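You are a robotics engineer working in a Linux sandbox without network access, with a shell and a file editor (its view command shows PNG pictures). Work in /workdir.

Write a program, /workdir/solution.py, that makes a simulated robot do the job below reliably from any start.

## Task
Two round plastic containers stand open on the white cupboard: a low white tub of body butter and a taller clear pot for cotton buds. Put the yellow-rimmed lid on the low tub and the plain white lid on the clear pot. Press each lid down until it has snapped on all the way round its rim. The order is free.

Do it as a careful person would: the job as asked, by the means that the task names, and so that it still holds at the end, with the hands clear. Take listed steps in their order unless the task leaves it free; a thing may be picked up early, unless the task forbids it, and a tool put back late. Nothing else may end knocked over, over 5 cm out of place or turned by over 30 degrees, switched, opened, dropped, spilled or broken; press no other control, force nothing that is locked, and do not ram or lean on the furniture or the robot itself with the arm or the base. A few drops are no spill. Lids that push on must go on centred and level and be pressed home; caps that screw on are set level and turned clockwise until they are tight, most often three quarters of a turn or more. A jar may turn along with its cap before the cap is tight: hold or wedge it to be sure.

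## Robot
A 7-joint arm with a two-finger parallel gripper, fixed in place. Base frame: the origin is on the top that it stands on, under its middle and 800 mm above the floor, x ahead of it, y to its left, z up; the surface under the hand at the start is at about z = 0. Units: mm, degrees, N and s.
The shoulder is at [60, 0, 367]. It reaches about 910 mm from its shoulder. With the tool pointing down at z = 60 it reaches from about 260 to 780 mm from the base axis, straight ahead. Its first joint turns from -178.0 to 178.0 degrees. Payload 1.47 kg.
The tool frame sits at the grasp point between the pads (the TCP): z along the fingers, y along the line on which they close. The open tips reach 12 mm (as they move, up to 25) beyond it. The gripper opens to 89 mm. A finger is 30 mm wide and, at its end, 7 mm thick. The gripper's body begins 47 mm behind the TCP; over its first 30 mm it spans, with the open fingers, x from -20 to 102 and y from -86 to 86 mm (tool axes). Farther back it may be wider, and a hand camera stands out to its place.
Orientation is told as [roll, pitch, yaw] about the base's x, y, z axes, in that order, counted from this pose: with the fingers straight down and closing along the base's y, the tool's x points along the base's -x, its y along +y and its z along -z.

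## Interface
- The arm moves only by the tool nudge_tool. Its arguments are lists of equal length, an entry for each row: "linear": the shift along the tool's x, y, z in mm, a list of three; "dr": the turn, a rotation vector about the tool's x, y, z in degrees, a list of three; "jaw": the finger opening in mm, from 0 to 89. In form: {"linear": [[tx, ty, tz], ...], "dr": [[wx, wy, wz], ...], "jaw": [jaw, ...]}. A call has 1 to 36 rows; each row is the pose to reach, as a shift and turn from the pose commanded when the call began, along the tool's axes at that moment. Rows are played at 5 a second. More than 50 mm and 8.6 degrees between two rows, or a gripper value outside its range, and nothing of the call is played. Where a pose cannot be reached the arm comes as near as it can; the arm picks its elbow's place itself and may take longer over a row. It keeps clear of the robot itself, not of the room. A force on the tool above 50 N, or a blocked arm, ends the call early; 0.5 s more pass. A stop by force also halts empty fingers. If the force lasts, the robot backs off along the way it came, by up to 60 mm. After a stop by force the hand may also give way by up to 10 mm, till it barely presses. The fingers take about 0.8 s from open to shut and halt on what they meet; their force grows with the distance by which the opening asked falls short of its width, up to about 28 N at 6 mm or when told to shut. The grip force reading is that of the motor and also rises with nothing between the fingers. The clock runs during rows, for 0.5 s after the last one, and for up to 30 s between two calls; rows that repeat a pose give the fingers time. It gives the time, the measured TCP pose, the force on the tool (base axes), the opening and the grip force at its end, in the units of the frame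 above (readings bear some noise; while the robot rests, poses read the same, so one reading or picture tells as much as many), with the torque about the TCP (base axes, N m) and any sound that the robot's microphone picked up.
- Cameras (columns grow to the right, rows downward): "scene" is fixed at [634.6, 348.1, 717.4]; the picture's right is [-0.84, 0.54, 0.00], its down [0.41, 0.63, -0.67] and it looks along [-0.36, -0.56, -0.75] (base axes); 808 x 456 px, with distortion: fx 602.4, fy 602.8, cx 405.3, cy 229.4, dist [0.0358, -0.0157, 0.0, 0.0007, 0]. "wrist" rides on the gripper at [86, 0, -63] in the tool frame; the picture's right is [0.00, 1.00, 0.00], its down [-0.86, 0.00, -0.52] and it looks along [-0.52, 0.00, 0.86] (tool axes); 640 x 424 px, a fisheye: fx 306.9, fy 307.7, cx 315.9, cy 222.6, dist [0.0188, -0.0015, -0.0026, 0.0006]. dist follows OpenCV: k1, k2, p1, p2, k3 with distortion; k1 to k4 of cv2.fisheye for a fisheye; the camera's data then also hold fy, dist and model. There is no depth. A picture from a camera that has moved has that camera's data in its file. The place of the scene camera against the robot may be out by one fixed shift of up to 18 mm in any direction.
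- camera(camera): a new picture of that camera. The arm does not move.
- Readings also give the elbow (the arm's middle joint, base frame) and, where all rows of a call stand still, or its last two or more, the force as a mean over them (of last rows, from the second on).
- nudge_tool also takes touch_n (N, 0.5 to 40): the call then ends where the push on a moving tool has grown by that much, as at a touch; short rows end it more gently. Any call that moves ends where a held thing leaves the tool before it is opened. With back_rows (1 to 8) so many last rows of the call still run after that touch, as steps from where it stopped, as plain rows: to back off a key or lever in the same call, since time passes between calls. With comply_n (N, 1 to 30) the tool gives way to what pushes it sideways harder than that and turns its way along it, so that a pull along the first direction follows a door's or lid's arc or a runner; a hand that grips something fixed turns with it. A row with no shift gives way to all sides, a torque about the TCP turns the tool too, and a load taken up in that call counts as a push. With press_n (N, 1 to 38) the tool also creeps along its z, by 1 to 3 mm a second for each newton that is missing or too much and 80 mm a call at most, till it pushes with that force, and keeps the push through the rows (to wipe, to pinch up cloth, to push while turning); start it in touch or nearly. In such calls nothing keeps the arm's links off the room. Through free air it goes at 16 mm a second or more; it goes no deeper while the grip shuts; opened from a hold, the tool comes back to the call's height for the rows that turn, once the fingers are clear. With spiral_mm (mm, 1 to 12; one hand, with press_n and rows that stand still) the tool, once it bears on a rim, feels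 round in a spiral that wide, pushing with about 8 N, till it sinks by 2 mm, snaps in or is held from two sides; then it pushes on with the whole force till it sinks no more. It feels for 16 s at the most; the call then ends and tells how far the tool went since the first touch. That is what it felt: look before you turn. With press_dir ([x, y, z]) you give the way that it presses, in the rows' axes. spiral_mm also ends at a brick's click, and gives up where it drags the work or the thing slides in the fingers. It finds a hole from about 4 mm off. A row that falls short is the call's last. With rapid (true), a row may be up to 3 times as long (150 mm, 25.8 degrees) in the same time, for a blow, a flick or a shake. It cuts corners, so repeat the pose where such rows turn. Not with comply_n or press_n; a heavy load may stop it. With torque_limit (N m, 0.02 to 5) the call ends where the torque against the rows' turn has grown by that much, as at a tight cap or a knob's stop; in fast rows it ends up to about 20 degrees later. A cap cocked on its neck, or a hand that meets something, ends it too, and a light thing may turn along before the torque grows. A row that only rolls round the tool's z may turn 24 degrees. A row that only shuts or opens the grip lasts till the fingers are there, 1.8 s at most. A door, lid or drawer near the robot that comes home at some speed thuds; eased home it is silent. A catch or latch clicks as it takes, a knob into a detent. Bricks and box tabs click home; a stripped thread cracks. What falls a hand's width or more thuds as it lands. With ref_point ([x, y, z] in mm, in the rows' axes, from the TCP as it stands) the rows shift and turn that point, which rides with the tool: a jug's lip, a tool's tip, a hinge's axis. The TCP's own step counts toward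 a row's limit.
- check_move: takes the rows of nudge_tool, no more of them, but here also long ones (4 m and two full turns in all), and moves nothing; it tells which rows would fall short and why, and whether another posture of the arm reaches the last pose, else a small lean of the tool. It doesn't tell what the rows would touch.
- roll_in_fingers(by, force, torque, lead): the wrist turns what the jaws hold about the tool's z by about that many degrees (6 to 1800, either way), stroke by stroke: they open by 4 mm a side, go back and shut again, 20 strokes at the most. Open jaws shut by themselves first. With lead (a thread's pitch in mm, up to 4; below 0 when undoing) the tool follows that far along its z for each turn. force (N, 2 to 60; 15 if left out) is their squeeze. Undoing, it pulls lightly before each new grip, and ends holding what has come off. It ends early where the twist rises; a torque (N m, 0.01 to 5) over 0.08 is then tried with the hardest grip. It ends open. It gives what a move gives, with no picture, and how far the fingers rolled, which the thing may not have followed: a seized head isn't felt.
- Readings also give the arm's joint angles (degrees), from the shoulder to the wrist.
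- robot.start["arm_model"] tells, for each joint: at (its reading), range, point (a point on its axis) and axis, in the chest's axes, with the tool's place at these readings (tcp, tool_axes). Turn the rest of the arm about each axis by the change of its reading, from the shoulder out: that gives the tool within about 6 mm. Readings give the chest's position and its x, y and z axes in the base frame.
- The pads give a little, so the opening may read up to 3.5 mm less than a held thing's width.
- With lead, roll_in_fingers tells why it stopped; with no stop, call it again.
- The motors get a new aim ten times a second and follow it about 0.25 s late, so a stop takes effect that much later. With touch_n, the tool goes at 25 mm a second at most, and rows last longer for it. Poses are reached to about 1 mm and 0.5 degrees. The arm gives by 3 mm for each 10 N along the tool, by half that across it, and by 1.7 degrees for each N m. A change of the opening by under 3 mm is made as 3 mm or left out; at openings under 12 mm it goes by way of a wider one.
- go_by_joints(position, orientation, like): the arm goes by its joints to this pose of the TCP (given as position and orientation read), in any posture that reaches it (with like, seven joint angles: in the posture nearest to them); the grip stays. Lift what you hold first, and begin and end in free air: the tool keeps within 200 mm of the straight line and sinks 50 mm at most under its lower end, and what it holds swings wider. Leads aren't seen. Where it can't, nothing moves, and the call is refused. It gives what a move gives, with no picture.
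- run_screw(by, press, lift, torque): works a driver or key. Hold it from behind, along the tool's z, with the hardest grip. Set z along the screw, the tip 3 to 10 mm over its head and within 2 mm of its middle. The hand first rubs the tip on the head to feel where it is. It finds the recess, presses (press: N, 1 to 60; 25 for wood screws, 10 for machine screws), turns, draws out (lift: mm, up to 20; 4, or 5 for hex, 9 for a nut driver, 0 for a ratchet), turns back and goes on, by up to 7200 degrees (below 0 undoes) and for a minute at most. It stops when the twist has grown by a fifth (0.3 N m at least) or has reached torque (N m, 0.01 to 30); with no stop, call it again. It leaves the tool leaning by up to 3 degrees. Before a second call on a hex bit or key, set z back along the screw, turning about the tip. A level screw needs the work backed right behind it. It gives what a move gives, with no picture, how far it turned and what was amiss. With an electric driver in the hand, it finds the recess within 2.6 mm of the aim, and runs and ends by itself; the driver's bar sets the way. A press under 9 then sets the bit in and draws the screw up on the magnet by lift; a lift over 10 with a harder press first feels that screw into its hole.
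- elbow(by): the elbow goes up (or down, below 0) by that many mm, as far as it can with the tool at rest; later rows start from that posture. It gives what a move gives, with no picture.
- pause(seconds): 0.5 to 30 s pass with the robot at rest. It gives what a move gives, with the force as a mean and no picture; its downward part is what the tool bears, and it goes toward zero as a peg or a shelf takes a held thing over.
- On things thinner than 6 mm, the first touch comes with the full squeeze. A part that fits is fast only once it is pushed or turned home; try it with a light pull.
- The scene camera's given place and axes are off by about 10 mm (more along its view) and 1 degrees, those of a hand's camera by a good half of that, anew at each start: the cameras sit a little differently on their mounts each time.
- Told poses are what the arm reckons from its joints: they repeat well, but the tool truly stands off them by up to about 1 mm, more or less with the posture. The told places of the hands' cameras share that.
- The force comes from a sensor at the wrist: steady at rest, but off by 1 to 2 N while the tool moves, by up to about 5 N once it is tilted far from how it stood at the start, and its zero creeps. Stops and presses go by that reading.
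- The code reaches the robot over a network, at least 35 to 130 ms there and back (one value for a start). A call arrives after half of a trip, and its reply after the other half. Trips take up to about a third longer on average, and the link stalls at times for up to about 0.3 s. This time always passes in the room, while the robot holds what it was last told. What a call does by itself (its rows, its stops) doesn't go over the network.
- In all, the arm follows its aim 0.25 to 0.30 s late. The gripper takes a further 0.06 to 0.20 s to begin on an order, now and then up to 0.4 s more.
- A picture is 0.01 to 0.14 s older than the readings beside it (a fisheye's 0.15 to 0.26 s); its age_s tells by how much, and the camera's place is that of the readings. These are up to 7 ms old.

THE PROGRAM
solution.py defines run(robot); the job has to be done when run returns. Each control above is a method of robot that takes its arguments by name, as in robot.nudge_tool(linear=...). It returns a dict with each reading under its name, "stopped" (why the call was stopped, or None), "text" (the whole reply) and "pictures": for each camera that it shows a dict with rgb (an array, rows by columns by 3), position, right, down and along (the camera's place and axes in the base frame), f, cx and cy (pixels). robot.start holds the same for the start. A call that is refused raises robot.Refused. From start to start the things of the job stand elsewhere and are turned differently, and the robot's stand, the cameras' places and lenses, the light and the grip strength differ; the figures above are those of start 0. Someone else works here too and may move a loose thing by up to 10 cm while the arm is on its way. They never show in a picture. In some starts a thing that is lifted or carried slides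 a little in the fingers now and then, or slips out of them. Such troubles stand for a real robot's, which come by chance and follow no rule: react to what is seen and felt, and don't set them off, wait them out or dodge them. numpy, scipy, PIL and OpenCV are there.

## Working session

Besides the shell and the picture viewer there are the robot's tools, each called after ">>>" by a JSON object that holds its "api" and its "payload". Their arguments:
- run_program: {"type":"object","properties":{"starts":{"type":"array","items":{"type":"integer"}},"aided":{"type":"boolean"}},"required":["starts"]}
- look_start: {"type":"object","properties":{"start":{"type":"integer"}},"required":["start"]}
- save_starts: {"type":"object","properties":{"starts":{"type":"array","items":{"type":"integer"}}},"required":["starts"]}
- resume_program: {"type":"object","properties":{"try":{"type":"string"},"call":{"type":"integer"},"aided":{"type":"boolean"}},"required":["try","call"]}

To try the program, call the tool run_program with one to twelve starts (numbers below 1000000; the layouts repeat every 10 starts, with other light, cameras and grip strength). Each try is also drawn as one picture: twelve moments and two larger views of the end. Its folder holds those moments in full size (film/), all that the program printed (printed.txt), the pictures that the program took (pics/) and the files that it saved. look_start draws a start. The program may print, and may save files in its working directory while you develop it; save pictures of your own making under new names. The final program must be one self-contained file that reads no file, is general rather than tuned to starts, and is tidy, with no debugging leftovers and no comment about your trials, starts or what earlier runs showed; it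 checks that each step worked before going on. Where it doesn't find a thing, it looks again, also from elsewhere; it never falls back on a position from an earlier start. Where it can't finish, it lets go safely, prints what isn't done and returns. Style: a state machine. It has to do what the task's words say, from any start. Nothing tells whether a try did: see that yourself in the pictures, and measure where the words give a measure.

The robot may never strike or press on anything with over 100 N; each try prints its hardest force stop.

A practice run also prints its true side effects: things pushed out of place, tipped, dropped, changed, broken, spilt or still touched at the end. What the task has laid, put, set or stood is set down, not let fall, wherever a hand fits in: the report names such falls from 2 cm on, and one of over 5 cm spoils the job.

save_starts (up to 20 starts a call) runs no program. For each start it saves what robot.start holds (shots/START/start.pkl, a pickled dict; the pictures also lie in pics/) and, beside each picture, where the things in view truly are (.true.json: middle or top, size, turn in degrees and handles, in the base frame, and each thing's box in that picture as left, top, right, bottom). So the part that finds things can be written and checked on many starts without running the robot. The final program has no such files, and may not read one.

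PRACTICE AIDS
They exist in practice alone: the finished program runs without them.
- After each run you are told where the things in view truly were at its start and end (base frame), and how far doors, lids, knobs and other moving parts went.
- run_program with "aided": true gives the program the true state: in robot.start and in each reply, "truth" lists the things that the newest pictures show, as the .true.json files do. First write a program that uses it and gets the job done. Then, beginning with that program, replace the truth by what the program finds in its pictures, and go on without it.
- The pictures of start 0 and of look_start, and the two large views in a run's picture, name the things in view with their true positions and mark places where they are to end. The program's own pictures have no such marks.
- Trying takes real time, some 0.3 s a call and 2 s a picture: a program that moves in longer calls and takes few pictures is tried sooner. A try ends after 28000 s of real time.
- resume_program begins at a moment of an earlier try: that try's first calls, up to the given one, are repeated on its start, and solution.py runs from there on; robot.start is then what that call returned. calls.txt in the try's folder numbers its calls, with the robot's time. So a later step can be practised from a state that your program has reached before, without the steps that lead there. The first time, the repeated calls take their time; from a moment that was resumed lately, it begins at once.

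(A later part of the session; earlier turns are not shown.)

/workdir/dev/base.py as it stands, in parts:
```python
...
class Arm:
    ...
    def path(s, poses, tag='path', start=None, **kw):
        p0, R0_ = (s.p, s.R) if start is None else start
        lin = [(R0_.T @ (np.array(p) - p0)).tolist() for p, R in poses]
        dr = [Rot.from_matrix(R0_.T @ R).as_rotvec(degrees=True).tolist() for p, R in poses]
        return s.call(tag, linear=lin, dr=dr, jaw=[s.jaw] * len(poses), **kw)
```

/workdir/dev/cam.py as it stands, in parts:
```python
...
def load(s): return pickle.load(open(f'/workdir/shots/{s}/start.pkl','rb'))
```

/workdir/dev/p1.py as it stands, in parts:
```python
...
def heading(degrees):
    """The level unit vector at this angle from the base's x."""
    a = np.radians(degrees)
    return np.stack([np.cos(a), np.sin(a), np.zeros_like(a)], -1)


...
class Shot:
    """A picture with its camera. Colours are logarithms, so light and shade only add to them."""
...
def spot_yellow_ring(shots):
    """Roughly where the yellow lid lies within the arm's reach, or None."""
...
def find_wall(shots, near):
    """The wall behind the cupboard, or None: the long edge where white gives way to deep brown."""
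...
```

```bash
cd /workdir; ls -la . dev runs; cat dev/p1.py
```

```text
.:
total 40
drwxr-xr-x  7 agent agent  4096 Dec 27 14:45 .
drwxr-xr-x 22 root  root   4096 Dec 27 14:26 ..
drwxr-xr-x  2 agent agent  4096 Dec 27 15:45 dev
drwxr-xr-x  2 agent agent  4096 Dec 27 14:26 pics
drwxr-xr-x 19 agent agent  4096 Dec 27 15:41 runs
drwxr-xr-x 42 agent agent  4096 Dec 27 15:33 shots
-rw-r--r--  1 agent agent 10935 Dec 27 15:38 solution.py
drwxr-xr-x  3 agent agent  4096 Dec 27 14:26 start0

dev:
total 10272
drwxr-xr-x 2 agent agent    4096 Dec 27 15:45 .
drwxr-xr-x 7 agent agent    4096 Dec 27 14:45 ..
-rw-r--r-- 1 agent agent    2706 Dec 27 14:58 base.py
-rw-r--r-- 1 agent agent    3166 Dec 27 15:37 c1.py
-rw-r--r-- 1 agent agent     881 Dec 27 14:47 cam.py
-rw-r--r-- 1 agent agent    1432 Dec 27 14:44 e1.py
-rw-r--r-- 1 agent agent    2080 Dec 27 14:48 e2.py
-rw-r--r-- 1 agent agent    2057 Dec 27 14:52 e3.py
-rw-r--r-- 1 agent agent    2343 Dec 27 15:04 e4.py
-rw-r--r-- 1 agent agent    2037 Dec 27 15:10 e5.py
-rw-r--r-- 1 agent agent    3485 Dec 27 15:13 e6.py
-rw-r--r-- 1 agent agent     884 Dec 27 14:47 h.py
-rw-r--r-- 1 agent agent     874 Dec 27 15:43 ld.py
-rw-r--r-- 1 agent agent     475 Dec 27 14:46 m.py
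-rw-r--r-- 1 agent agent     523 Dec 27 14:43 mont.py
-rw-r--r-- 1 agent agent    1180 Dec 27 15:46 mounts.pkl
-rw-r--r-- 1 agent agent     581 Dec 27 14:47 o.py
-rw-r--r-- 1 agent agent     869 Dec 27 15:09 o2.py
-rw-r--r-- 1 agent agent    5341 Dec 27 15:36 p1.py
-rw-r--r-- 1 agent agent    7562 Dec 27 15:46 p2.py
-rw-r--r-- 1 agent agent 2576769 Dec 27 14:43 scene_a.png
-rw-r--r-- 1 agent agent 2384772 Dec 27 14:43 scene_b.png
-rw-r--r-- 1 agent agent    2793 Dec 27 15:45 shape.py
-rw-r--r-- 1 agent agent    2428 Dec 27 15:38 shim.py
-rw-r--r-- 1 agent agent 1456908 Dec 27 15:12 v.png
-rw-r--r-- 1 agent agent 1937011 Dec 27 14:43 wrist_a.png
-rw-r--r-- 1 agent agent 2053612 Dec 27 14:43 wrist_b.png

runs:
total 76
drwxr-xr-x 19 agent agent 4096 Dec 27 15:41 .
drwxr-xr-x  7 agent agent 4096 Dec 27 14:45 ..
drwxr-xr-x  4 agent agent 4096 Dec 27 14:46 002_start0
drwxr-xr-x  4 agent agent 4096 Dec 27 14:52 003_start0
drwxr-xr-x  4 agent agent 4096 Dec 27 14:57 004_start0
drwxr-xr-x  4 agent agent 4096 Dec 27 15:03 005_start4
drwxr-xr-x  4 agent agent 4096 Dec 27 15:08 006_start0
drwxr-xr-x  4 agent agent 4096 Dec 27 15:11 007_start7
drwxr-xr-x  4 agent agent 4096 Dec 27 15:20 008_start14
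drwxr-xr-x  4 agent agent 4096 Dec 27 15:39 011_start6
drwxr-xr-x  4 agent agent 4096 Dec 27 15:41 012_start1
drwxr-xr-x  4 agent agent 4096 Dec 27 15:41 012_start10
drwxr-xr-x  4 agent agent 4096 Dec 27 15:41 012_start13
drwxr-xr-x  4 agent agent 4096 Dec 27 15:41 012_start15
drwxr-xr-x  4 agent agent 4096 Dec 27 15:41 012_start17
drwxr-xr-x  4 agent agent 4096 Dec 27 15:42 012_start19
drwxr-xr-x  4 agent agent 4096 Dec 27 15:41 012_start24
drwxr-xr-x  4 agent agent 4096 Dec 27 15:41 012_start32
drwxr-xr-x  4 agent agent 4096 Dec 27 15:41 012_start38
import math

import cv2
import numpy as np
from scipy.optimize import least_squares
from scipy.signal import fftconvolve
from scipy.spatial.transform import Rotation

UP = np.array([0.0, 0.0, 1.0])


def heading(degrees):
    """The level unit vector at this angle from the base's x."""
    a = np.radians(degrees)
    return np.stack([np.cos(a), np.sin(a), np.zeros_like(a)], -1)


def wrap(degrees):
    return (degrees + 180.0) % 360.0 - 180.0


class Shot:
    """A picture with its camera. Colours are logarithms, so light and shade only add to them."""

    def __init__(self, picture, mount_error=None):
        self.lens = picture
        self.told_origin = np.array(picture['position'], float)
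        self.told_axes = np.column_stack([picture['right'], picture['down'], picture['along']])
        self.mount_error = np.zeros(6) if mount_error is None else mount_error
        rgb = cv2.GaussianBlur(picture['rgb'].astype(np.float32), (0, 0), 0.8)
        red, green, blue = cv2.split(np.log(rgb + 8.0))
        self.light = (red + green + blue) / 3
        self.warmth = red - blue
        self.yellowness = green - blue
        self.clear = cv2.erode((rgb.max(2) > 14).astype(np.float32), np.ones((5, 5), np.uint8))

    @property
    def origin(self):
        return self.told_origin + self.told_axes @ self.mount_error[:3]

    def project(self, points):
        axes = self.told_axes @ Rotation.from_rotvec(self.mount_error[3:], degrees=True).as_matrix()
        x, y, z = np.moveaxis((points - self.origin) @ axes, -1, 0)
        k = list(self.lens.get('dist', [])) + [0.0] * 5
        if self.lens.get('model') == 'fisheye':
            r = np.maximum(np.hypot(x, y), 1e-9)
            a = np.arctan2(r, z)
            gain = a * (1 + k[0] * a**2 + k[1] * a**4 + k[2] * a**6 + k[3] * a**8) / r
            u, v = x * gain, y * gain
        else:
            x, y = x / np.maximum(z, 1.0), y / np.maximum(z, 1.0)
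            r2 = np.minimum(x * x + y * y, 1.5)
            gain = 1 + k[0] * r2 + k[1] * r2**2 + k[4] * r2**3
            u = x * gain + 2 * k[2] * x * y + k[3] * (r2 + 2 * x * x)
            v = y * gain + 2 * k[3] * x * y + k[2] * (r2 + 2 * y * y)
        f = self.lens['f']
        return np.stack([self.lens['cx'] + f * u, self.lens['cy'] + self.lens.get('fy', f) * v], -1)


def sample(image, pixels):
    """The image's values at a two-dimensional array of pixels; 0 outside it."""
    return cv2.remap(image, np.clip(pixels, -9, 9999).astype(np.float32), None, cv2.INTER_LINEAR)


def plane(centre, half, step, z):
    """A square grid of points at height z."""
    run = np.arange(-half, half + step / 2, step)
    x, y = np.meshgrid(centre[0] + run, centre[1] + run, indexing='ij')
    return np.stack([x, y, np.full_like(x, z)], -1)


def ring_mean(values, seen, step, inner, outer):
    """For each grid cell: the mean of the seen values in a ring round it, and the share seen."""
    run = np.arange(-(outer // step), outer // step + 1) * step
    radius = np.hypot(*np.meshgrid(run, run))
    ring = ((radius >= inner) & (radius <= outer)).astype(np.float32)
    ring /= ring.sum()
    share = cv2.filter2D(seen, -1, ring, borderType=cv2.BORDER_CONSTANT)
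    total = cv2.filter2D(values * seen, -1, ring, borderType=cv2.BORDER_CONSTANT)
    return total / np.maximum(share, 0.05), share


def spot_yellow_ring(shots):
    """Roughly where the yellow lid lies within the arm's reach, or None."""
    step = 4.0
    grid = plane((0, 0), 800, step, 10.0)
    found = []
    for shot in shots:
        pixels = shot.project(grid)
        values, seen = sample(shot.yellowness, pixels), sample(shot.clear, pixels)
        ring, share = ring_mean(values, seen, step, 24, 35)
        inside, around = ring_mean(values, seen, step, 0, 18)[0], ring_mean(values, seen, step, 42, 54)[0]
        score = (ring - np.maximum(inside, around)) * (share > 0.6)
        found.append((score.max(), grid.reshape(-1, 3)[score.argmax()]))
    score, place = max(found, key=lambda entry: entry[0])
    return (place, score, [round(float(f[0]), 2) for f in found])


def find_wall(shots, near):
    """The wall behind the cupboard, or None: the long edge where white gives way to deep brown."""
    away = np.arange(-60.0, 560.0, 4.0)
    along = np.arange(-400.0, 401.0, 20.0)
    gaps = (2, 4, 8, 14)

    def contrast(angle):
        points = near * [1, 1, 0] - away[:, None, None] * heading(angle) + along[:, None] * heading(angle + 90)
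        total = np.zeros(len(away))
        for shot in shots:
            pixels = shot.project(points)
            warmth, seen = sample(shot.warmth, pixels), sample(shot.clear, pixels) > 0.99
            for gap in gaps:
                both = np.roll(seen, -gap, 0) & np.roll(seen, gap, 0)
                rise = np.roll(warmth, -gap, 0) - np.roll(warmth, gap, 0)
                total += (np.clip((rise - 0.28) / 0.12, 0, 1) * both).sum(1) * 20.0 / len(gaps)
        total[:max(gaps)] = total[-max(gaps):] = 0
        return total.max() / len(shots), angle, away[total.argmax()]

    allc = [contrast(angle) for angle in np.arange(0.0, 360.0, 3.0)]
    rough = max(allc)[1]
    other = max(c for c in allc if abs(wrap(c[1] - rough)) > 40)
    score, angle, distance = max(contrast(angle) for angle in rough + np.arange(-3.0, 3.1, 0.5))
    return score, angle, distance, other
```

```bash
cd /workdir; cat dev/p2.py; cat dev/c1.py; cat dev/shim.py
```

```text
from p1 import *
from dataclasses import dataclass, field
TOOL_DOWN = np.diag([-1.0, 1.0, -1.0])


def turned(rotvec):
    return Rotation.from_rotvec(rotvec, degrees=True).as_matrix()


ANY, LIGHTER, DARKER, PALER = (0, 0), (1, 0), (-1, 0), (0, -1)  # how light and warmth change outwards


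@dataclass
class Thing:
    name: str
    radius: float
    height: float
    foot: tuple
    shoulder: tuple
    rings: tuple
    centre: np.ndarray = None
    tilt: np.ndarray = field(default_factory=lambda: np.zeros(3))

    def outline(self, eye):
        """The edges seen from `eye`, in the thing's own axes: points, directions and looks."""
        eye = turned(self.tilt).T @ (eye - self.centre)
        angles = np.arange(0.0, 360.0, 5.0)
        near = heading(angles) @ eye > self.radius
        arcs = [(ring, angles) for ring in self.rings] + [(self.foot, angles[near]), (self.shoulder, angles[~near])]
        parts = [(heading(a) * r + z * UP, heading(a + 90), look) for (r, z, look), a in arcs]
        if math.hypot(*eye[:2]) > self.radius and self.height > 20:
            spread = math.degrees(math.acos(self.radius / math.hypot(*eye[:2])))
            shares = np.linspace(0.1, 0.95, int(self.height / 3))[:, None]
            for angle in math.degrees(math.atan2(eye[1], eye[0])) + np.array([-spread, spread]):
                low, high = (heading(angle) * r + z * UP for r, z, _ in (self.foot, self.shoulder))
                parts.append((low + shares * (high - low), np.tile(UP, (len(shares), 1)), self.shoulder[2]))
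        parts = [(points, along, np.tile(look, (len(points), 1))) for points, along, look in parts]
        self.part = np.concatenate([np.full(len(p[0]), i) for i, p in enumerate(parts)])
        return [np.concatenate(column) for column in zip(*parts)]

    def placed(self, points):
        return self.centre + points @ turned(self.tilt).T

    def hull(self, margin=0.0):
        ring = heading(np.arange(0.0, 360.0, 15.0)) * (self.radius + margin)
        return self.placed(np.concatenate([ring - margin * UP, ring + (self.height + margin) * UP]))


def hide(shot, points, margin=4):
    hull = cv2.convexHull(np.round(shot.project(points)).astype(np.int32))
    cv2.fillConvexPoly(shot.clear, hull, 0.0)
    cv2.polylines(shot.clear, [hull], True, 0.0, 2 * margin)


def tip_reach(opening):
    return np.interp(opening, [30, 60, 74, 82, 89], [24.8, 21.3, 17.6, 15.3, 12.2])


def finger_points(opening, side):
    y, z = opening / 2, tip_reach(opening)
    return np.array([(x, side * b, c) for x in (-15, 15) for b, c in ((y, z), (y + 8, z), (y, z - 45), (y + 16, z - 25), (y + 30, z - 55))])


def edges_near(shot, thing, reach):
    """For the thing's outline: its points, and the pixel, normal and strength of the nearest edge."""
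    points, along, look = thing.outline(shot.origin)
    pixels, ahead, outside = (shot.project(thing.placed(p)) for p in (points, points + 0.1 * along, points * [1.01, 1.01, 1]))
    sideways = (ahead - pixels) / np.linalg.norm(ahead - pixels, axis=1, keepdims=True)
    normal = sideways @ [[0, 1], [-1, 0]]
    normal *= np.sign((normal * (outside - pixels)).sum(1, keepdims=True))
    run = np.arange(-reach - 1.0, reach + 1.1, 0.5)
    lines = pixels[:, None] + run[:, None] * normal[:, None]
    profile = np.stack([sum(sample(image, lines + k * sideways[:, None]) for k in (-1.5, 0, 1.5)) / 3
                        for image in (shot.light, shot.warmth)], -1)
    change, run = profile[:, 2:] - profile[:, :-2], run[1:-1]
    slope = np.where(look.any(1)[:, None], np.maximum((change * look[:, None]).sum(2), 0), np.linalg.norm(change, axis=2))
    left, middle, right = slope[:, :-2], slope[:, 1:-1], slope[:, 2:]
    peaks = middle * (middle >= left) * (middle > right)
    best = np.argmax(np.sqrt(peaks) * np.exp(-0.5 * (run[1:-1] / reach) ** 2), axis=1)
    a, b, c, strength = (v[np.arange(len(best)), best] for v in (left, middle, right, peaks))
    offset = run[1:-1][best] + 0.25 * (a - c) / np.minimum(a - 2 * b + c, -1e-9) * (strength > 0)
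    seen = sample(shot.clear, lines[:, [0, len(run) // 2, -1]]).min(1) > 0.99
    weight = strength**2 / (strength**2 + G0**2)
    thing.dbg = (offset, seen, weight)
    return points[seen], (pixels + offset[:, None] * normal)[seen], normal[seen], weight[seen], offset[seen]

G0 = 0.02


def fit(shots, things, apply, spread, reaches=(6, 3, 2, 1.5)):
    """Sets, by `apply`, the changes (each about `spread` at most) that lay outlines on edges."""
    change = np.zeros(len(spread))
    for reach in reaches:
        apply(change)
        matches = [(shot, thing, edges_near(shot, thing, reach)) for shot in shots for thing in things]

        def misfit(trial):
            apply(trial)
            parts = [((shot.project(thing.placed(points)) - pixels) * normal).sum(1) * weight
                     for shot, thing, (points, pixels, normal, weight, _) in matches]
            return np.concatenate(parts + [trial / spread * 0.3])

        change = least_squares(misfit, change, loss='cauchy', f_scale=reach / 4, max_nfev=8).x
    apply(change)
    return change


def support(shots, thing):
    """The share of the outline in view that lies on an edge, and how many points are in view."""
    found = [edges_near(shot, thing, 2.5) for shot in shots]
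    hits = np.concatenate([weight * (np.abs(offset) < 1.2) for *_, weight, offset in found])
    return (hits.mean() if len(hits) else 0.0), len(hits)


def locate(shots, thing, reaches=(6, 3, 2, 1.5)):
    start = thing.centre.copy()

    def apply(change):
        thing.centre = start + [*change, 0.0]

    fit(shots, [thing], apply, np.full(2, 10.0), reaches)


def calibrate(shots, things, mount_error, reaches=(8, 5, 3, 2, 1.5)):
    starts, mount = [t.centre.copy() for t in things], mount_error.copy()

    def apply(change):
        mount_error[:] = mount + change[:6]
        for thing, start, shift in zip(things, starts, change[6:].reshape(-1, 2)):
            thing.centre = start + [*shift, 0.0]

    fit(shots, things, apply, np.array([4.0] * 3 + [0.6] * 3 + [10.0] * 2 * len(things)), reaches)


def ring_score(shots, centre, half, step, radius, z, slack):
    grid = plane(centre, half, step, z)
    run = np.arange(-round(radius / step) - 4, round(radius / step) + 5) * step
    offset = run[:, None] + 1j * run
    ring = np.exp(-0.5 * ((np.abs(offset) - radius) / slack) ** 2)
    ring /= ring.sum()
    total, views = 0.0, 0.0
    for shot in shots:
        pixels = shot.project(grid)
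        seen = cv2.erode((sample(shot.clear, pixels) > 0.99).astype(np.float32), np.ones((3, 3), np.uint8))
        direction, power = 0.0, 0.0
        for image in (shot.light, shot.warmth):
            dx, dy = np.gradient(sample(image, pixels))
            direction, power = direction + (dx + 1j * dy) ** 2, power + dx**2 + dy**2
        edge = seen * direction / (power + 0.025**2)
        total = total + fftconvolve(edge, ring * np.exp(-2j * np.angle(offset)), 'same').real
        views = views + fftconvolve(seen, ring, 'same')
    return total / np.maximum(views, 0.5 * len(shots))


def make():
    return {'lid': Thing('lid', 36, 10, (34.1, 0.6, PALER), (34.3, 7.8, PALER), ((25.5, 7.5, LIGHTER), (22.4, 7.5, DARKER))),
            'cotton bud pot cap': Thing('cap', 37, 12, (36.3, -1, ANY), (36.5, 10.6, ANY), ((36.6, 10.5, ANY),)),
            'body butter jar': Thing('tub', 32, 49, (31.5, 4.1, LIGHTER), (31.6, 49, ANY), ((30.4, 49, LIGHTER),)),
            'cotton bud pot': Thing('pot', 35.5, 91, (35.4, 1.4, LIGHTER), (35.4, 91, LIGHTER), ())}

TOOL_DOWN = np.diag([-1.0, 1.0, -1.0])


def tool_axes(facing, lean=0.0):
    """The tool pointing down, its camera on the side `facing`, its wrist leant to that side."""
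    turn = Rotation.from_euler('z', facing - 180.0, degrees=True).as_matrix()
    return turn @ TOOL_DOWN @ Rotation.from_euler('y', -lean, degrees=True).as_matrix()


class Hand:
    def __init__(self, robot):
        self.robot = robot
        self.jaw = 89.0
        self.note(robot.start)

    def note(self, reply):
        self.reply = reply
        self.position = np.array(reply['position'], float)
        self.axes = Rotation.from_euler('xyz', reply['orientation'], degrees=True).as_matrix() @ TOOL_DOWN

    def play(self, poses, **options):
        linear = [(self.axes.T @ (p - self.position)).tolist() for p, _ in poses]
        turns = [Rotation.from_matrix(self.axes.T @ a).as_rotvec(degrees=True).tolist() for _, a in poses]
        self.note(self.robot.nudge_tool(linear=linear, dr=turns, jaw=[self.jaw] * len(poses), **options))

    def move(self, position, axes=None, step=30.0, rest=2, **options):
        axes = self.axes if axes is None else axes
        turn = Rotation.from_matrix(self.axes.T @ axes).as_rotvec(degrees=True)
        shift = np.array(position) - self.position
        n = min(34, max(1, math.ceil(np.linalg.norm(shift) / step), math.ceil(np.linalg.norm(turn) / 8.0)))
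        shares = [(i + 1) / n for i in range(n)] + [1.0] * rest
        self.play([(self.position + shift * s, self.axes @ Rotation.from_rotvec(turn * s, degrees=True).as_matrix()) for s in shares], **options)


def run(robot):
    hand = Hand(robot)
    shots = [Shot(p) for p in robot.start['pictures'].values()]
    near = spot_yellow_ring(shots)[0]
    _, angle, d, _ = find_wall(shots, near)
    foot = near * [1, 1, 0] - d * heading(angle)
    shots = []
    for k, (along, out, turn) in enumerate(((-90, 340, 25), (100, 340, -35), (100, 230, 25), (-90, 230, -35))):
        n = heading(angle); t = heading(angle - 90); t = t * np.sign(t @ near)
        p = foot + out * n + along * t + 290 * UP
        A = tool_axes(angle + turn)
        if k == 0:
            az = math.degrees(math.atan2(p[1], p[0] - 60))
            hand.note(robot.go_by_joints(position=p.tolist(), orientation=Rotation.from_matrix(A @ TOOL_DOWN).as_euler('xyz', degrees=True).tolist(), like=[az, -10, 0, 135, 0, 55, wrap(az - angle - turn)]))
            print(hand.reply['joint angles'])
        hand.move(p, A)
        shots.append(Shot(robot.camera(camera='wrist')['pictures']['wrist']))
        w = find_wall(shots, near); angle = w[1]; foot = near * [1, 1, 0] - w[2] * heading(angle)
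        print('wall', w, foot @ heading(angle), hand.reply['joint angles'])
    A = tool_axes(angle)
    for name, z in (('lid', 135), ('cotton bud pot cap', 135), ('body butter jar', 135), ('cotton bud pot', 135)):
        for zz in (170, z):
            c = np.array(robot.truth[name]['centre'], float) * [1, 1, 0]
            c += heading(angle) * max(0, 100 - (c - foot) @ heading(angle))
            hand.move(c + zz * UP, A)
            robot.camera(camera='wrist')
        hand.move(c + 170 * UP, A, rest=0)


# ---- development shim: logs every call ----
import pickle as _pickle, sys as _sys, traceback as _tb
_run = run
class _Spy:
    def __init__(s, robot):
        s._r = robot; s.start = robot.start; s.Refused = robot.Refused; s.log = [('start', {}, robot.start, '')]; s.truth = {}; s._note(robot.start)
    def _note(s, r):
        for t in r.get('truth') or []:
            if isinstance(t, dict) and t.get('name') in ('lid', 'cotton bud pot cap', 'body butter jar', 'cotton bud pot'): s.truth[t['name']] = t
    def __getattr__(s, name):
        def call(**kw):
            f = _sys._getframe(1); who = []
            while f and len(who) < 4 and f.f_code.co_name != 'run':
                who.append(f.f_code.co_name); f = f.f_back
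            try:
                r = getattr(s._r, name)(**kw)
            except s.Refused as e:
                print('   .', name, 'REFUSED', str(e)[:200]); raise
            s._note(r); s.log.append((name, kw, {k: v for k, v in r.items()}, '<'.join(who)))
            if name == 'camera':
                print(f'   . #{len(s.log)-1} camera', ' '.join(f"{t['name'][-3:]}{[int(v) for v in t['centre']]}/{t['tilt']}" for t in r.get('truth') or [] if isinstance(t, dict) and t.get('name') in s.truth))
            elif 'position' in r:
                known = ('time','position','orientation','wrist_force','ft_torque','width','grasp_force','stopped','text','pictures','truth','joint angles','elbow','chest position','chest axes','mean force',"joints allow a turn about the tool's z of")
                extra = {k[:50]: str(v)[:40] for k, v in r.items() if k not in known and not k.startswith('stopped')}
                print(f"   . #{len(s.log)-1} {(who or [''])[-1][:9]:9s} t{r['time']:.0f}", r['position'], r['orientation'], 'F', [round(v, 1) for v in r.get('mean force', r['wrist_force'])], 'w', r['width'], 'el', [int(v) for v in r['elbow']], ('STOP ' + r['stopped'][:70]) if r['stopped'] else '', extra or '')
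            return r
        return call
def run(robot):
    out = _sys.stdout; _sys.stdout = open('trace.txt', 'w')
    spy = _Spy(robot)
    try:
        _run(spy)
    except Exception:
        _tb.print_exc(file=_sys.stdout)
    finally:
        _pickle.dump(spy.log, open('log.pkl', 'wb'))
        _sys.stdout.close(); _sys.stdout = out
        print('\n'.join([l.rstrip()[:160] for l in open('trace.txt') if not l.startswith('   .') and not l.startswith('  ')][-3:]))
```

```bash
cd /workdir; cat dev/e6.py; cat dev/ld.py; cat dev/cam.py; cat dev/m.py
```

```text
def run(robot):
    a = Arm(robot)
    def tr(jar, lid):
        a.pic(); t = a.truth[lid]; print('   TRUTH', a.truth[jar]['centre'], a.truth[jar]['tilt'], t['centre'], t['tilt'], t['foot_top_z'])
    a.move([450, -30, 300], down(0))
    a.last = robot.go_by_joints(position=[450, -30, 300], orientation=[0, 0, -120], like=[-4, 0, 0, 125, 0, 55, -64])
    for lid, jar, H, Ri, dep in (('cotton bud pot cap', 'cotton bud pot', 91, 36.3, 4.5), ('lid', 'body butter jar', 49, 33.0, 3.0)):
        R = down(270)
        a.move([a.p[0], a.p[1], 220], R, jaw=89)
        L = np.array(a.truth[lid]['centre'])
        a.move([L[0], L[1], 220], R, hold=2); a.pic()
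        L = np.array(a.truth[lid]['centre'])
        a.move([L[0], L[1], 50], R, hold=2)
        a.move([L[0], L[1], 20.], R, hold=2, step=10)
        a.grip(60); a.pic()
        B = a.R.T @ (np.array([L[0], L[1], 0]) - a.p); B[1] = 0
        print('B', B)
        a.move([L[0], L[1], 200], R, hold=2)
        J = np.array(a.truth[jar]['centre'])
        a.move([J[0], J[1], 200], R, hold=2); a.pic()
        a.move([J[0], J[1], H + 45], R, hold=2); a.pic()
        sg = 1
        for dx, dy in ((0, 0), (0, 1.5), (0, -1.5), (1.5, 0), (-1.5, 0), (1.5, 1.5), (-1.5, -1.5), (1.5, -1.5), (-1.5, 1.5), (0, 2.5), (0, -2.5), (0, 0)):
            J = np.array(a.truth[jar]['centre'])
            u = R[:, 0] * sg
            C = np.array([J[0], J[1], H]) + dx * u + dy * R[:, 1]
            P = B + [Ri * sg, 0, 0]
            def pose(out, z, th):
                Rt = R @ Rot.from_rotvec([0, -th * sg, 0], degrees=True).as_matrix()
                return C + u * (Ri + out) + [0, 0, z] - Rt @ P, Rt
            th = 12
            a.move(*pose(3, 6, th), hold=2, tag=f'above {dx} {dy}')
            rows = [pose(3, z, th) for z in np.linspace(4, -dep, 5)]
            rows += [pose(o, -dep, th) for o in np.linspace(2, -2, 4)]
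            a.path(rows, 'hook', touch_n=5)
            tr(jar, lid)
            rows = [pose(-2 - 1.5 * f, -dep, th * (1 - f)) for f in np.linspace(0, 1, 9)[1:]]
            a.path(rows, 'level', touch_n=5)
            a.move(a.p + [0, 0, -6], step=0.8, touch_n=2.5, tag='down')
            tr(jar, lid)
            print('RESULT', lid, dx, dy, 'depth', H - (a.p[2] - B[2]))
            a.call('back', linear=[[0,0,-8],[0,0,-20],[0,0,-20]], dr=[[0,0,0]]*3, jaw=[60]*3)
            tr(jar, lid)
            sg = -sg
        a.call('down', linear=[[0,0,k] for k in range(2, 24, 1)], dr=[[0,0,0]]*22, jaw=[60]*22, touch_n=2.5)
        a.grip(89)
        a.call('back', linear=[[0,0,-20],[0,0,-50]], dr=[[0,0,0]]*2, jaw=[89]*2)
        tr(jar, lid)
        a.grip(0)
        J = np.array(a.truth[jar]['centre'])
        for r, ang, forces in ((30, 0, (5, 8, 11, 14, 17, 20, 23, 26, 30, 35)), (30, 180, (15, 25, 35)), (0, 0, (15, 25, 35))):
            q = J[:2] + r * np.array([np.cos(np.radians(ang)), np.sin(np.radians(ang))])
            a.move([q[0], q[1], H + 36], R, hold=1)
            a.move([q[0], q[1], H + 20], R, step=1.5, touch_n=3, tag=f'touch {r} {ang}')
            for f in forces:
                a.call(f'press {f}', linear=[[0,0,0]]*8, dr=[[0,0,0]]*8, jaw=[0]*8, press_n=f, press_dir=(a.R.T @ np.array([-0.3 * q[0] / np.hypot(*q), -0.3 * q[1] / np.hypot(*q), -1])).tolist())
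            a.call('back', linear=[[0,0,-15],[0,0,-35]], dr=[[0,0,0]]*2, jaw=[0]*2)
            tr(jar, lid)
        a.call('back', linear=[[0,0,-30],[0,0,-60]], dr=[[0,0,0]]*2, jaw=[89]*2); a.jaw = 89
    a.save()
import sys,pickle,glob,time; sys.path.insert(0,'/workdir/dev')
from p2 import *
np.set_printoptions(precision=2,suppress=True,linewidth=170)
def shots_of(run):
    log=pickle.load(open(run+'/log.pkl','rb')); out=[]; me=np.zeros(6); tr={}
    for i,(name,kw,r,who) in enumerate(log):
        for t in r.get('truth') or []:
            if isinstance(t,dict): tr[t['name']]=t
        if name=='camera' and 'wrist' in r['pictures']:
            s=Shot(r['pictures']['wrist'],me); s.i=i; s.truth=dict(tr); s.tcp=np.array(last['position']); s.width=last['width']
            s.tool=Rotation.from_euler('xyz',last['orientation'],degrees=True).as_matrix()@TOOL_DOWN
            for side in (-1,1): hide(s,s.tcp+finger_points(s.width,side)@s.tool.T,12)
            out.append(s)
        elif 'position' in r: last=r
    return out,me
RUNS=sorted(glob.glob('/workdir/runs/01[12]_*'))
import numpy as np, cv2, pickle, json
def project(c, P):
    P=np.asarray(P,float); d=P-c['position']
    x=d@c['right']; y=d@c['down']; z=d@c['along']; k=c['dist']
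    if c['model']=='fisheye':
        r=np.hypot(x,y); t=np.arctan2(r,z); t2=t*t
        s=t*(1+t2*(k[0]+t2*(k[1]+t2*(k[2]+t2*k[3]))))/np.maximum(r,1e-9)
        u,v=x*s,y*s
    else:
        a,b=x/z,y/z; r2=a*a+b*b; g=1+r2*(k[0]+r2*(k[1]+r2*k[4]))
        u=a*g+2*k[2]*a*b+k[3]*(r2+2*a*a); v=b*g+k[2]*(r2+2*b*b)+2*k[3]*a*b
    return np.stack([c['cx']+c['f']*u,c['cy']+c['fy']*v],-1)
def ortho(c,x0,x1,y0,y1,z,res=1.0):
    X,Y=np.meshgrid(np.arange(x0,x1,res),np.arange(y0,y1,res),indexing='ij')
    uv=project(c,np.stack([X,Y,np.full_like(X,z)],-1)).astype(np.float32)
    return cv2.remap(c['rgb'],uv[...,0],uv[...,1],cv2.INTER_LINEAR)
def load(s): return pickle.load(open(f'/workdir/shots/{s}/start.pkl','rb'))
import sys, numpy as np
from PIL import Image, ImageDraw
# usage: m.py out cols files...
out, cols, files = sys.argv[1], int(sys.argv[2]), sys.argv[3:]
ims=[Image.open(f).convert('RGB') for f in files]
w=max(i.width for i in ims); h=max(i.height for i in ims)
rows=(len(ims)+cols-1)//cols
M=Image.new('RGB',(w*cols,h*rows))
for k,(i,f) in enumerate(zip(ims,files)):
    ImageDraw.Draw(i).text((4,4),f[-40:],fill=(0,255,0))
    M.paste(i,((k%cols)*w,(k//cols)*h))
M.save(out)
```

View /workdir/start0/pics/000_scene.png

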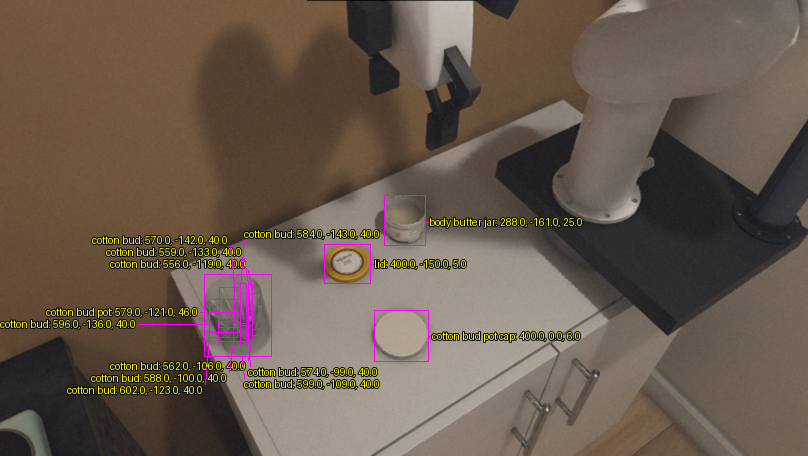

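View /workdir/start0/pics/000_wrist.png

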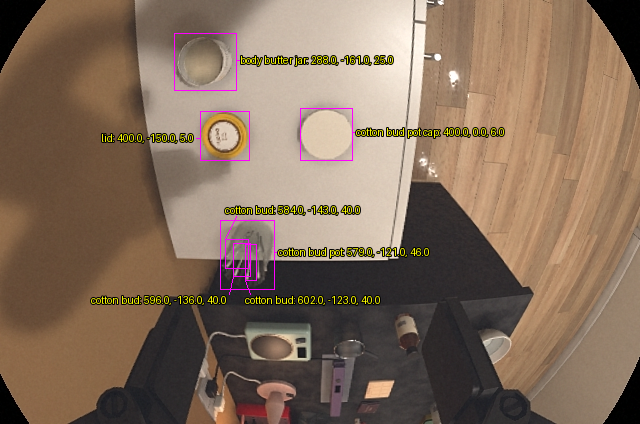

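```bash
cd /workdir; cat dev/base.py; for r in runs/00[3-8]*; do echo $r; ls $r; ls $r/pics | wc -l; done; ls runs/007_start7/pics | head -40
```

```text
import pickle, math
import numpy as np
from scipy.spatial.transform import Rotation as Rot

R0 = np.diag([-1.0, 1.0, -1.0])
def rot_of(rpy): return Rot.from_euler('xyz', rpy, degrees=True).as_matrix() @ R0
def down(yaw): return rot_of([0, 0, yaw])

class Arm:
    def __init__(s, robot):
        s.robot = robot; s.last = robot.start; s.jaw = 89.0; s.log = []; s.truth = {}
        s.note(robot.start)
    def note(s, r):
        for t in r.get('truth', []) or []:
            if isinstance(t, dict) and t.get('name') != 'cotton bud': s.truth[t['name']] = t
    @property
    def p(s): return np.array(s.last['position'], float)
    @property
    def R(s): return rot_of(s.last['orientation'])
    def call(s, tag='', **kw):
        r = s.robot.nudge_tool(**kw); s.last = r; s.note(r)
        print(f"{tag:14s}| t{r['time']:6.1f}", r['position'], r['orientation'], 'F', r.get('mean force', r['wrist_force']), 'T', r['ft_torque'], 'w', r['width'], r['grasp_force'], 'STOP' if r['stopped'] else '', (r['stopped'] or '')[:60], {k: v for k, v in r.items() if k not in ('time','position','orientation','wrist_force','ft_torque','width','grasp_force','stopped','text','pictures','truth','joint angles','elbow','chest position','chest axes','mean force',"joints allow a turn about the tool's z of")})
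        return r
    def move(s, p, R=None, jaw=None, step=35.0, hold=0, tag='move', **kw):
        if jaw is not None: s.jaw = float(jaw)
        R = s.R if R is None else R
        d = s.R.T @ (np.array(p, float) - s.p)
        w = Rot.from_matrix(s.R.T @ R).as_rotvec(degrees=True)
        n = max(1, math.ceil(np.linalg.norm(d) / step), math.ceil(np.linalg.norm(w) / 8.0))
        f = [(i + 1) / n for i in range(n)] + [1.0] * hold
        return s.call(tag, linear=[(d * a).tolist() for a in f], dr=[(w * a).tolist() for a in f], jaw=[s.jaw] * len(f), **kw)
    def grip(s, jaw, n=1, tag='grip'):
        s.jaw = float(jaw)
        return s.call(tag, linear=[[0, 0, 0]] * n, dr=[[0, 0, 0]] * n, jaw=[s.jaw] * n)
    def pic(s, cam='wrist', tag=''):
        r = s.robot.camera(camera=cam); s.note(r)
        s.log.append(dict(tag=tag, cam=cam, pic=r['pictures'][cam], position=s.last['position'], orientation=s.last['orientation'], width=s.last['width'], truth=r.get('truth')))
        return r
    def save(s): pickle.dump(s.log, open('log.pkl', 'wb'))
    def path(s, poses, tag='path', start=None, **kw):
        p0, R0_ = (s.p, s.R) if start is None else start
        lin = [(R0_.T @ (np.array(p) - p0)).tolist() for p, R in poses]
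        dr = [Rot.from_matrix(R0_.T @ R).as_rotvec(degrees=True).tolist() for p, R in poses]
        return s.call(tag, linear=lin, dr=dr, jaw=[s.jaw] * len(poses), **kw)
runs/003_start0
calls.txt
film
film.png
log.pkl
pics
printed.txt
solution.py
60
runs/004_start0
calls.txt
film
film.png
log.pkl
pics
printed.txt
solution.py
56
runs/005_start4
calls.txt
film
film.png
log.pkl
pics
printed.txt
solution.py
148
runs/006_start0
calls.txt
film
film.png
log.pkl
pics
printed.txt
solution.py
148
runs/007_start7
calls.txt
film
film.png
log.pkl
pics
printed.txt
solution.py
68
runs/008_start14
calls.txt
film
film.png
log.pkl
pics
printed.txt
solution.py
180
000_scene.json
000_scene.png
000_wrist.json
000_wrist.png
004_wrist.json
004_wrist.png
005_scene.json
005_scene.png
007_wrist.json
007_wrist.png
009_wrist.json
009_wrist.png
012_wrist.json
012_wrist.png
014_wrist.json
014_wrist.png
017_wrist.json
017_wrist.png
019_wrist.json
019_wrist.png
022_wrist.json
022_wrist.png
024_wrist.json
024_wrist.png
027_wrist.json
027_wrist.png
028_scene.json
028_scene.png
030_wrist.json
030_wrist.png
031_scene.json
031_scene.png
036_scene.json
036_scene.png
040_wrist.json
040_wrist.png
041_scene.json
041_scene.png
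043_wrist.json
043_wrist.png
```

```bash
cd /workdir; python3 - <<'E'
import pickle,numpy as np,sys
sys.path.insert(0,'dev')
from p1 import *
import glob
for s in range(10):
    st=pickle.load(open(f'shots/{s}/start.pkl','rb'))
    import json
    tr={}
    for f in glob.glob(f'shots/{s}/pics/*.true.json'):
        d=json.load(open(f))
        for t in (d if isinstance(d,list) else d.get('things',d)):
            if isinstance(t,dict): tr[t['name']]=t
    shots=[Shot(p) for p in st['pictures'].values()]
    near=spot_yellow_ring(shots)[0]; w=find_wall(shots,near)
    foot=near*[1,1,0]-w[2]*heading(w[1])
    print(s,'wall',w[1],round(float(foot@heading(w[1]))),{k[-3:]:[int(v) for v in tr[k]['centre'][:2]] for k in ('lid','cotton bud pot cap','body butter jar','cotton bud pot') if k in tr}, [k for k in tr if k not in ('lid','cotton bud pot cap','body butter jar','cotton bud pot','cotton bud')])
print(st['arm_model'])
E
```

```text
0 wall 95.5 -346 {'lid': [400, -150], 'cap': [400, 0], 'jar': [288, -161], 'pot': [579, -121]} []
1 wall 92.0 -312 {'jar': [643, -125], 'pot': [554, -22]} []
2 wall 91.0 -287 {'lid': [400, -150], 'cap': [400, 0], 'jar': [525, -106], 'pot': [545, -7]} ['oil warmer switch']
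3 wall 91.5 -296 {'lid': [450, -150], 'cap': [450, 0], 'jar': [361, -88], 'pot': [602, -115]} []
4 wall 93.5 -323 {'lid': [450, -150], 'cap': [450, 0], 'jar': [583, -44], 'pot': [345, -5]} []
5 wall 135.0 -301 {'lid': [424, 212], 'cap': [318, 318], 'jar': [552, 318], 'pot': [362, 447]} []
6 wall 93.0 -252 {'lid': [450, -100], 'cap': [450, 50], 'jar': [619, 102], 'pot': [644, 2]} []
7 wall 92.0 -312 {'lid': [450, -150], 'cap': [450, 0], 'jar': [585, -226], 'pot': [612, 69]} []
8 wall 90.0 -308 {'lid': [400, -150], 'cap': [400, 0], 'jar': [579, -166], 'pot': [496, 62]} []
9 wall 91.0 -287 {'lid': [400, -150], 'cap': [400, 0], 'jar': [548, -118], 'pot': [507, 31]} []
{'at': [-59.84, -29.69, 26.2, 138.15, 13.53, 69.57, 138.5], 'range': [[-175.0, 175.0], [-116.0, 118.0], [-175.0, 175.0], [-3.0, 181.0], [-175.0, 175.0], [-95.0, 178.0], [-175.0, 175.0]], 'point': [[60.0, 0.0, 0.0], [60.0, 0.0, 0.0], [-12.9, 125.5, 254.6], [27.7, 101.8, 277.9], [299.6, -114.8, 228.4], [299.6, -114.8, 228.4], [356.5, -165.1, 131.3]], 'axis': [[0.0, 0.0, 1.0], [0.8646, 0.5024, 0.0], [-0.2489, 0.4283, 0.8687], [0.5832, 0.7824, -0.2187], [0.7013, -0.6207, -0.3506], [0.6629, 0.7487, 0.0005], [-0.0008, 0.0014, -1.0]], 'slides': [False, False, False, False, False, False, False], 'tcp': [356.3, -164.8, -18.5], 'tool_axes': [[-1.0, 0.0004, 0.0008], [0.0004, 1.0, 0.0014], [-0.0008, 0.0014, -1.0]]}
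```

```bash
cd /workdir; ls runs/008_start14/pics/*.png | head -12; python3 dev/m.py dev/v.png 3 $(ls runs/008_start14/pics/*wrist.png | sed -n '2,7p') $(ls runs/008_start14/pics/*wrist.png | sed -n '48,53p')
```

```text
runs/008_start14/pics/000_scene.png
runs/008_start14/pics/000_wrist.png
runs/008_start14/pics/006_wrist.png
runs/008_start14/pics/011_wrist.png
runs/008_start14/pics/015_wrist.png
runs/008_start14/pics/017_wrist.png
runs/008_start14/pics/021_wrist.png
runs/008_start14/pics/024_wrist.png
runs/008_start14/pics/027_wrist.png
runs/008_start14/pics/030_wrist.png
runs/008_start14/pics/034_wrist.png
runs/008_start14/pics/036_wrist.png
```

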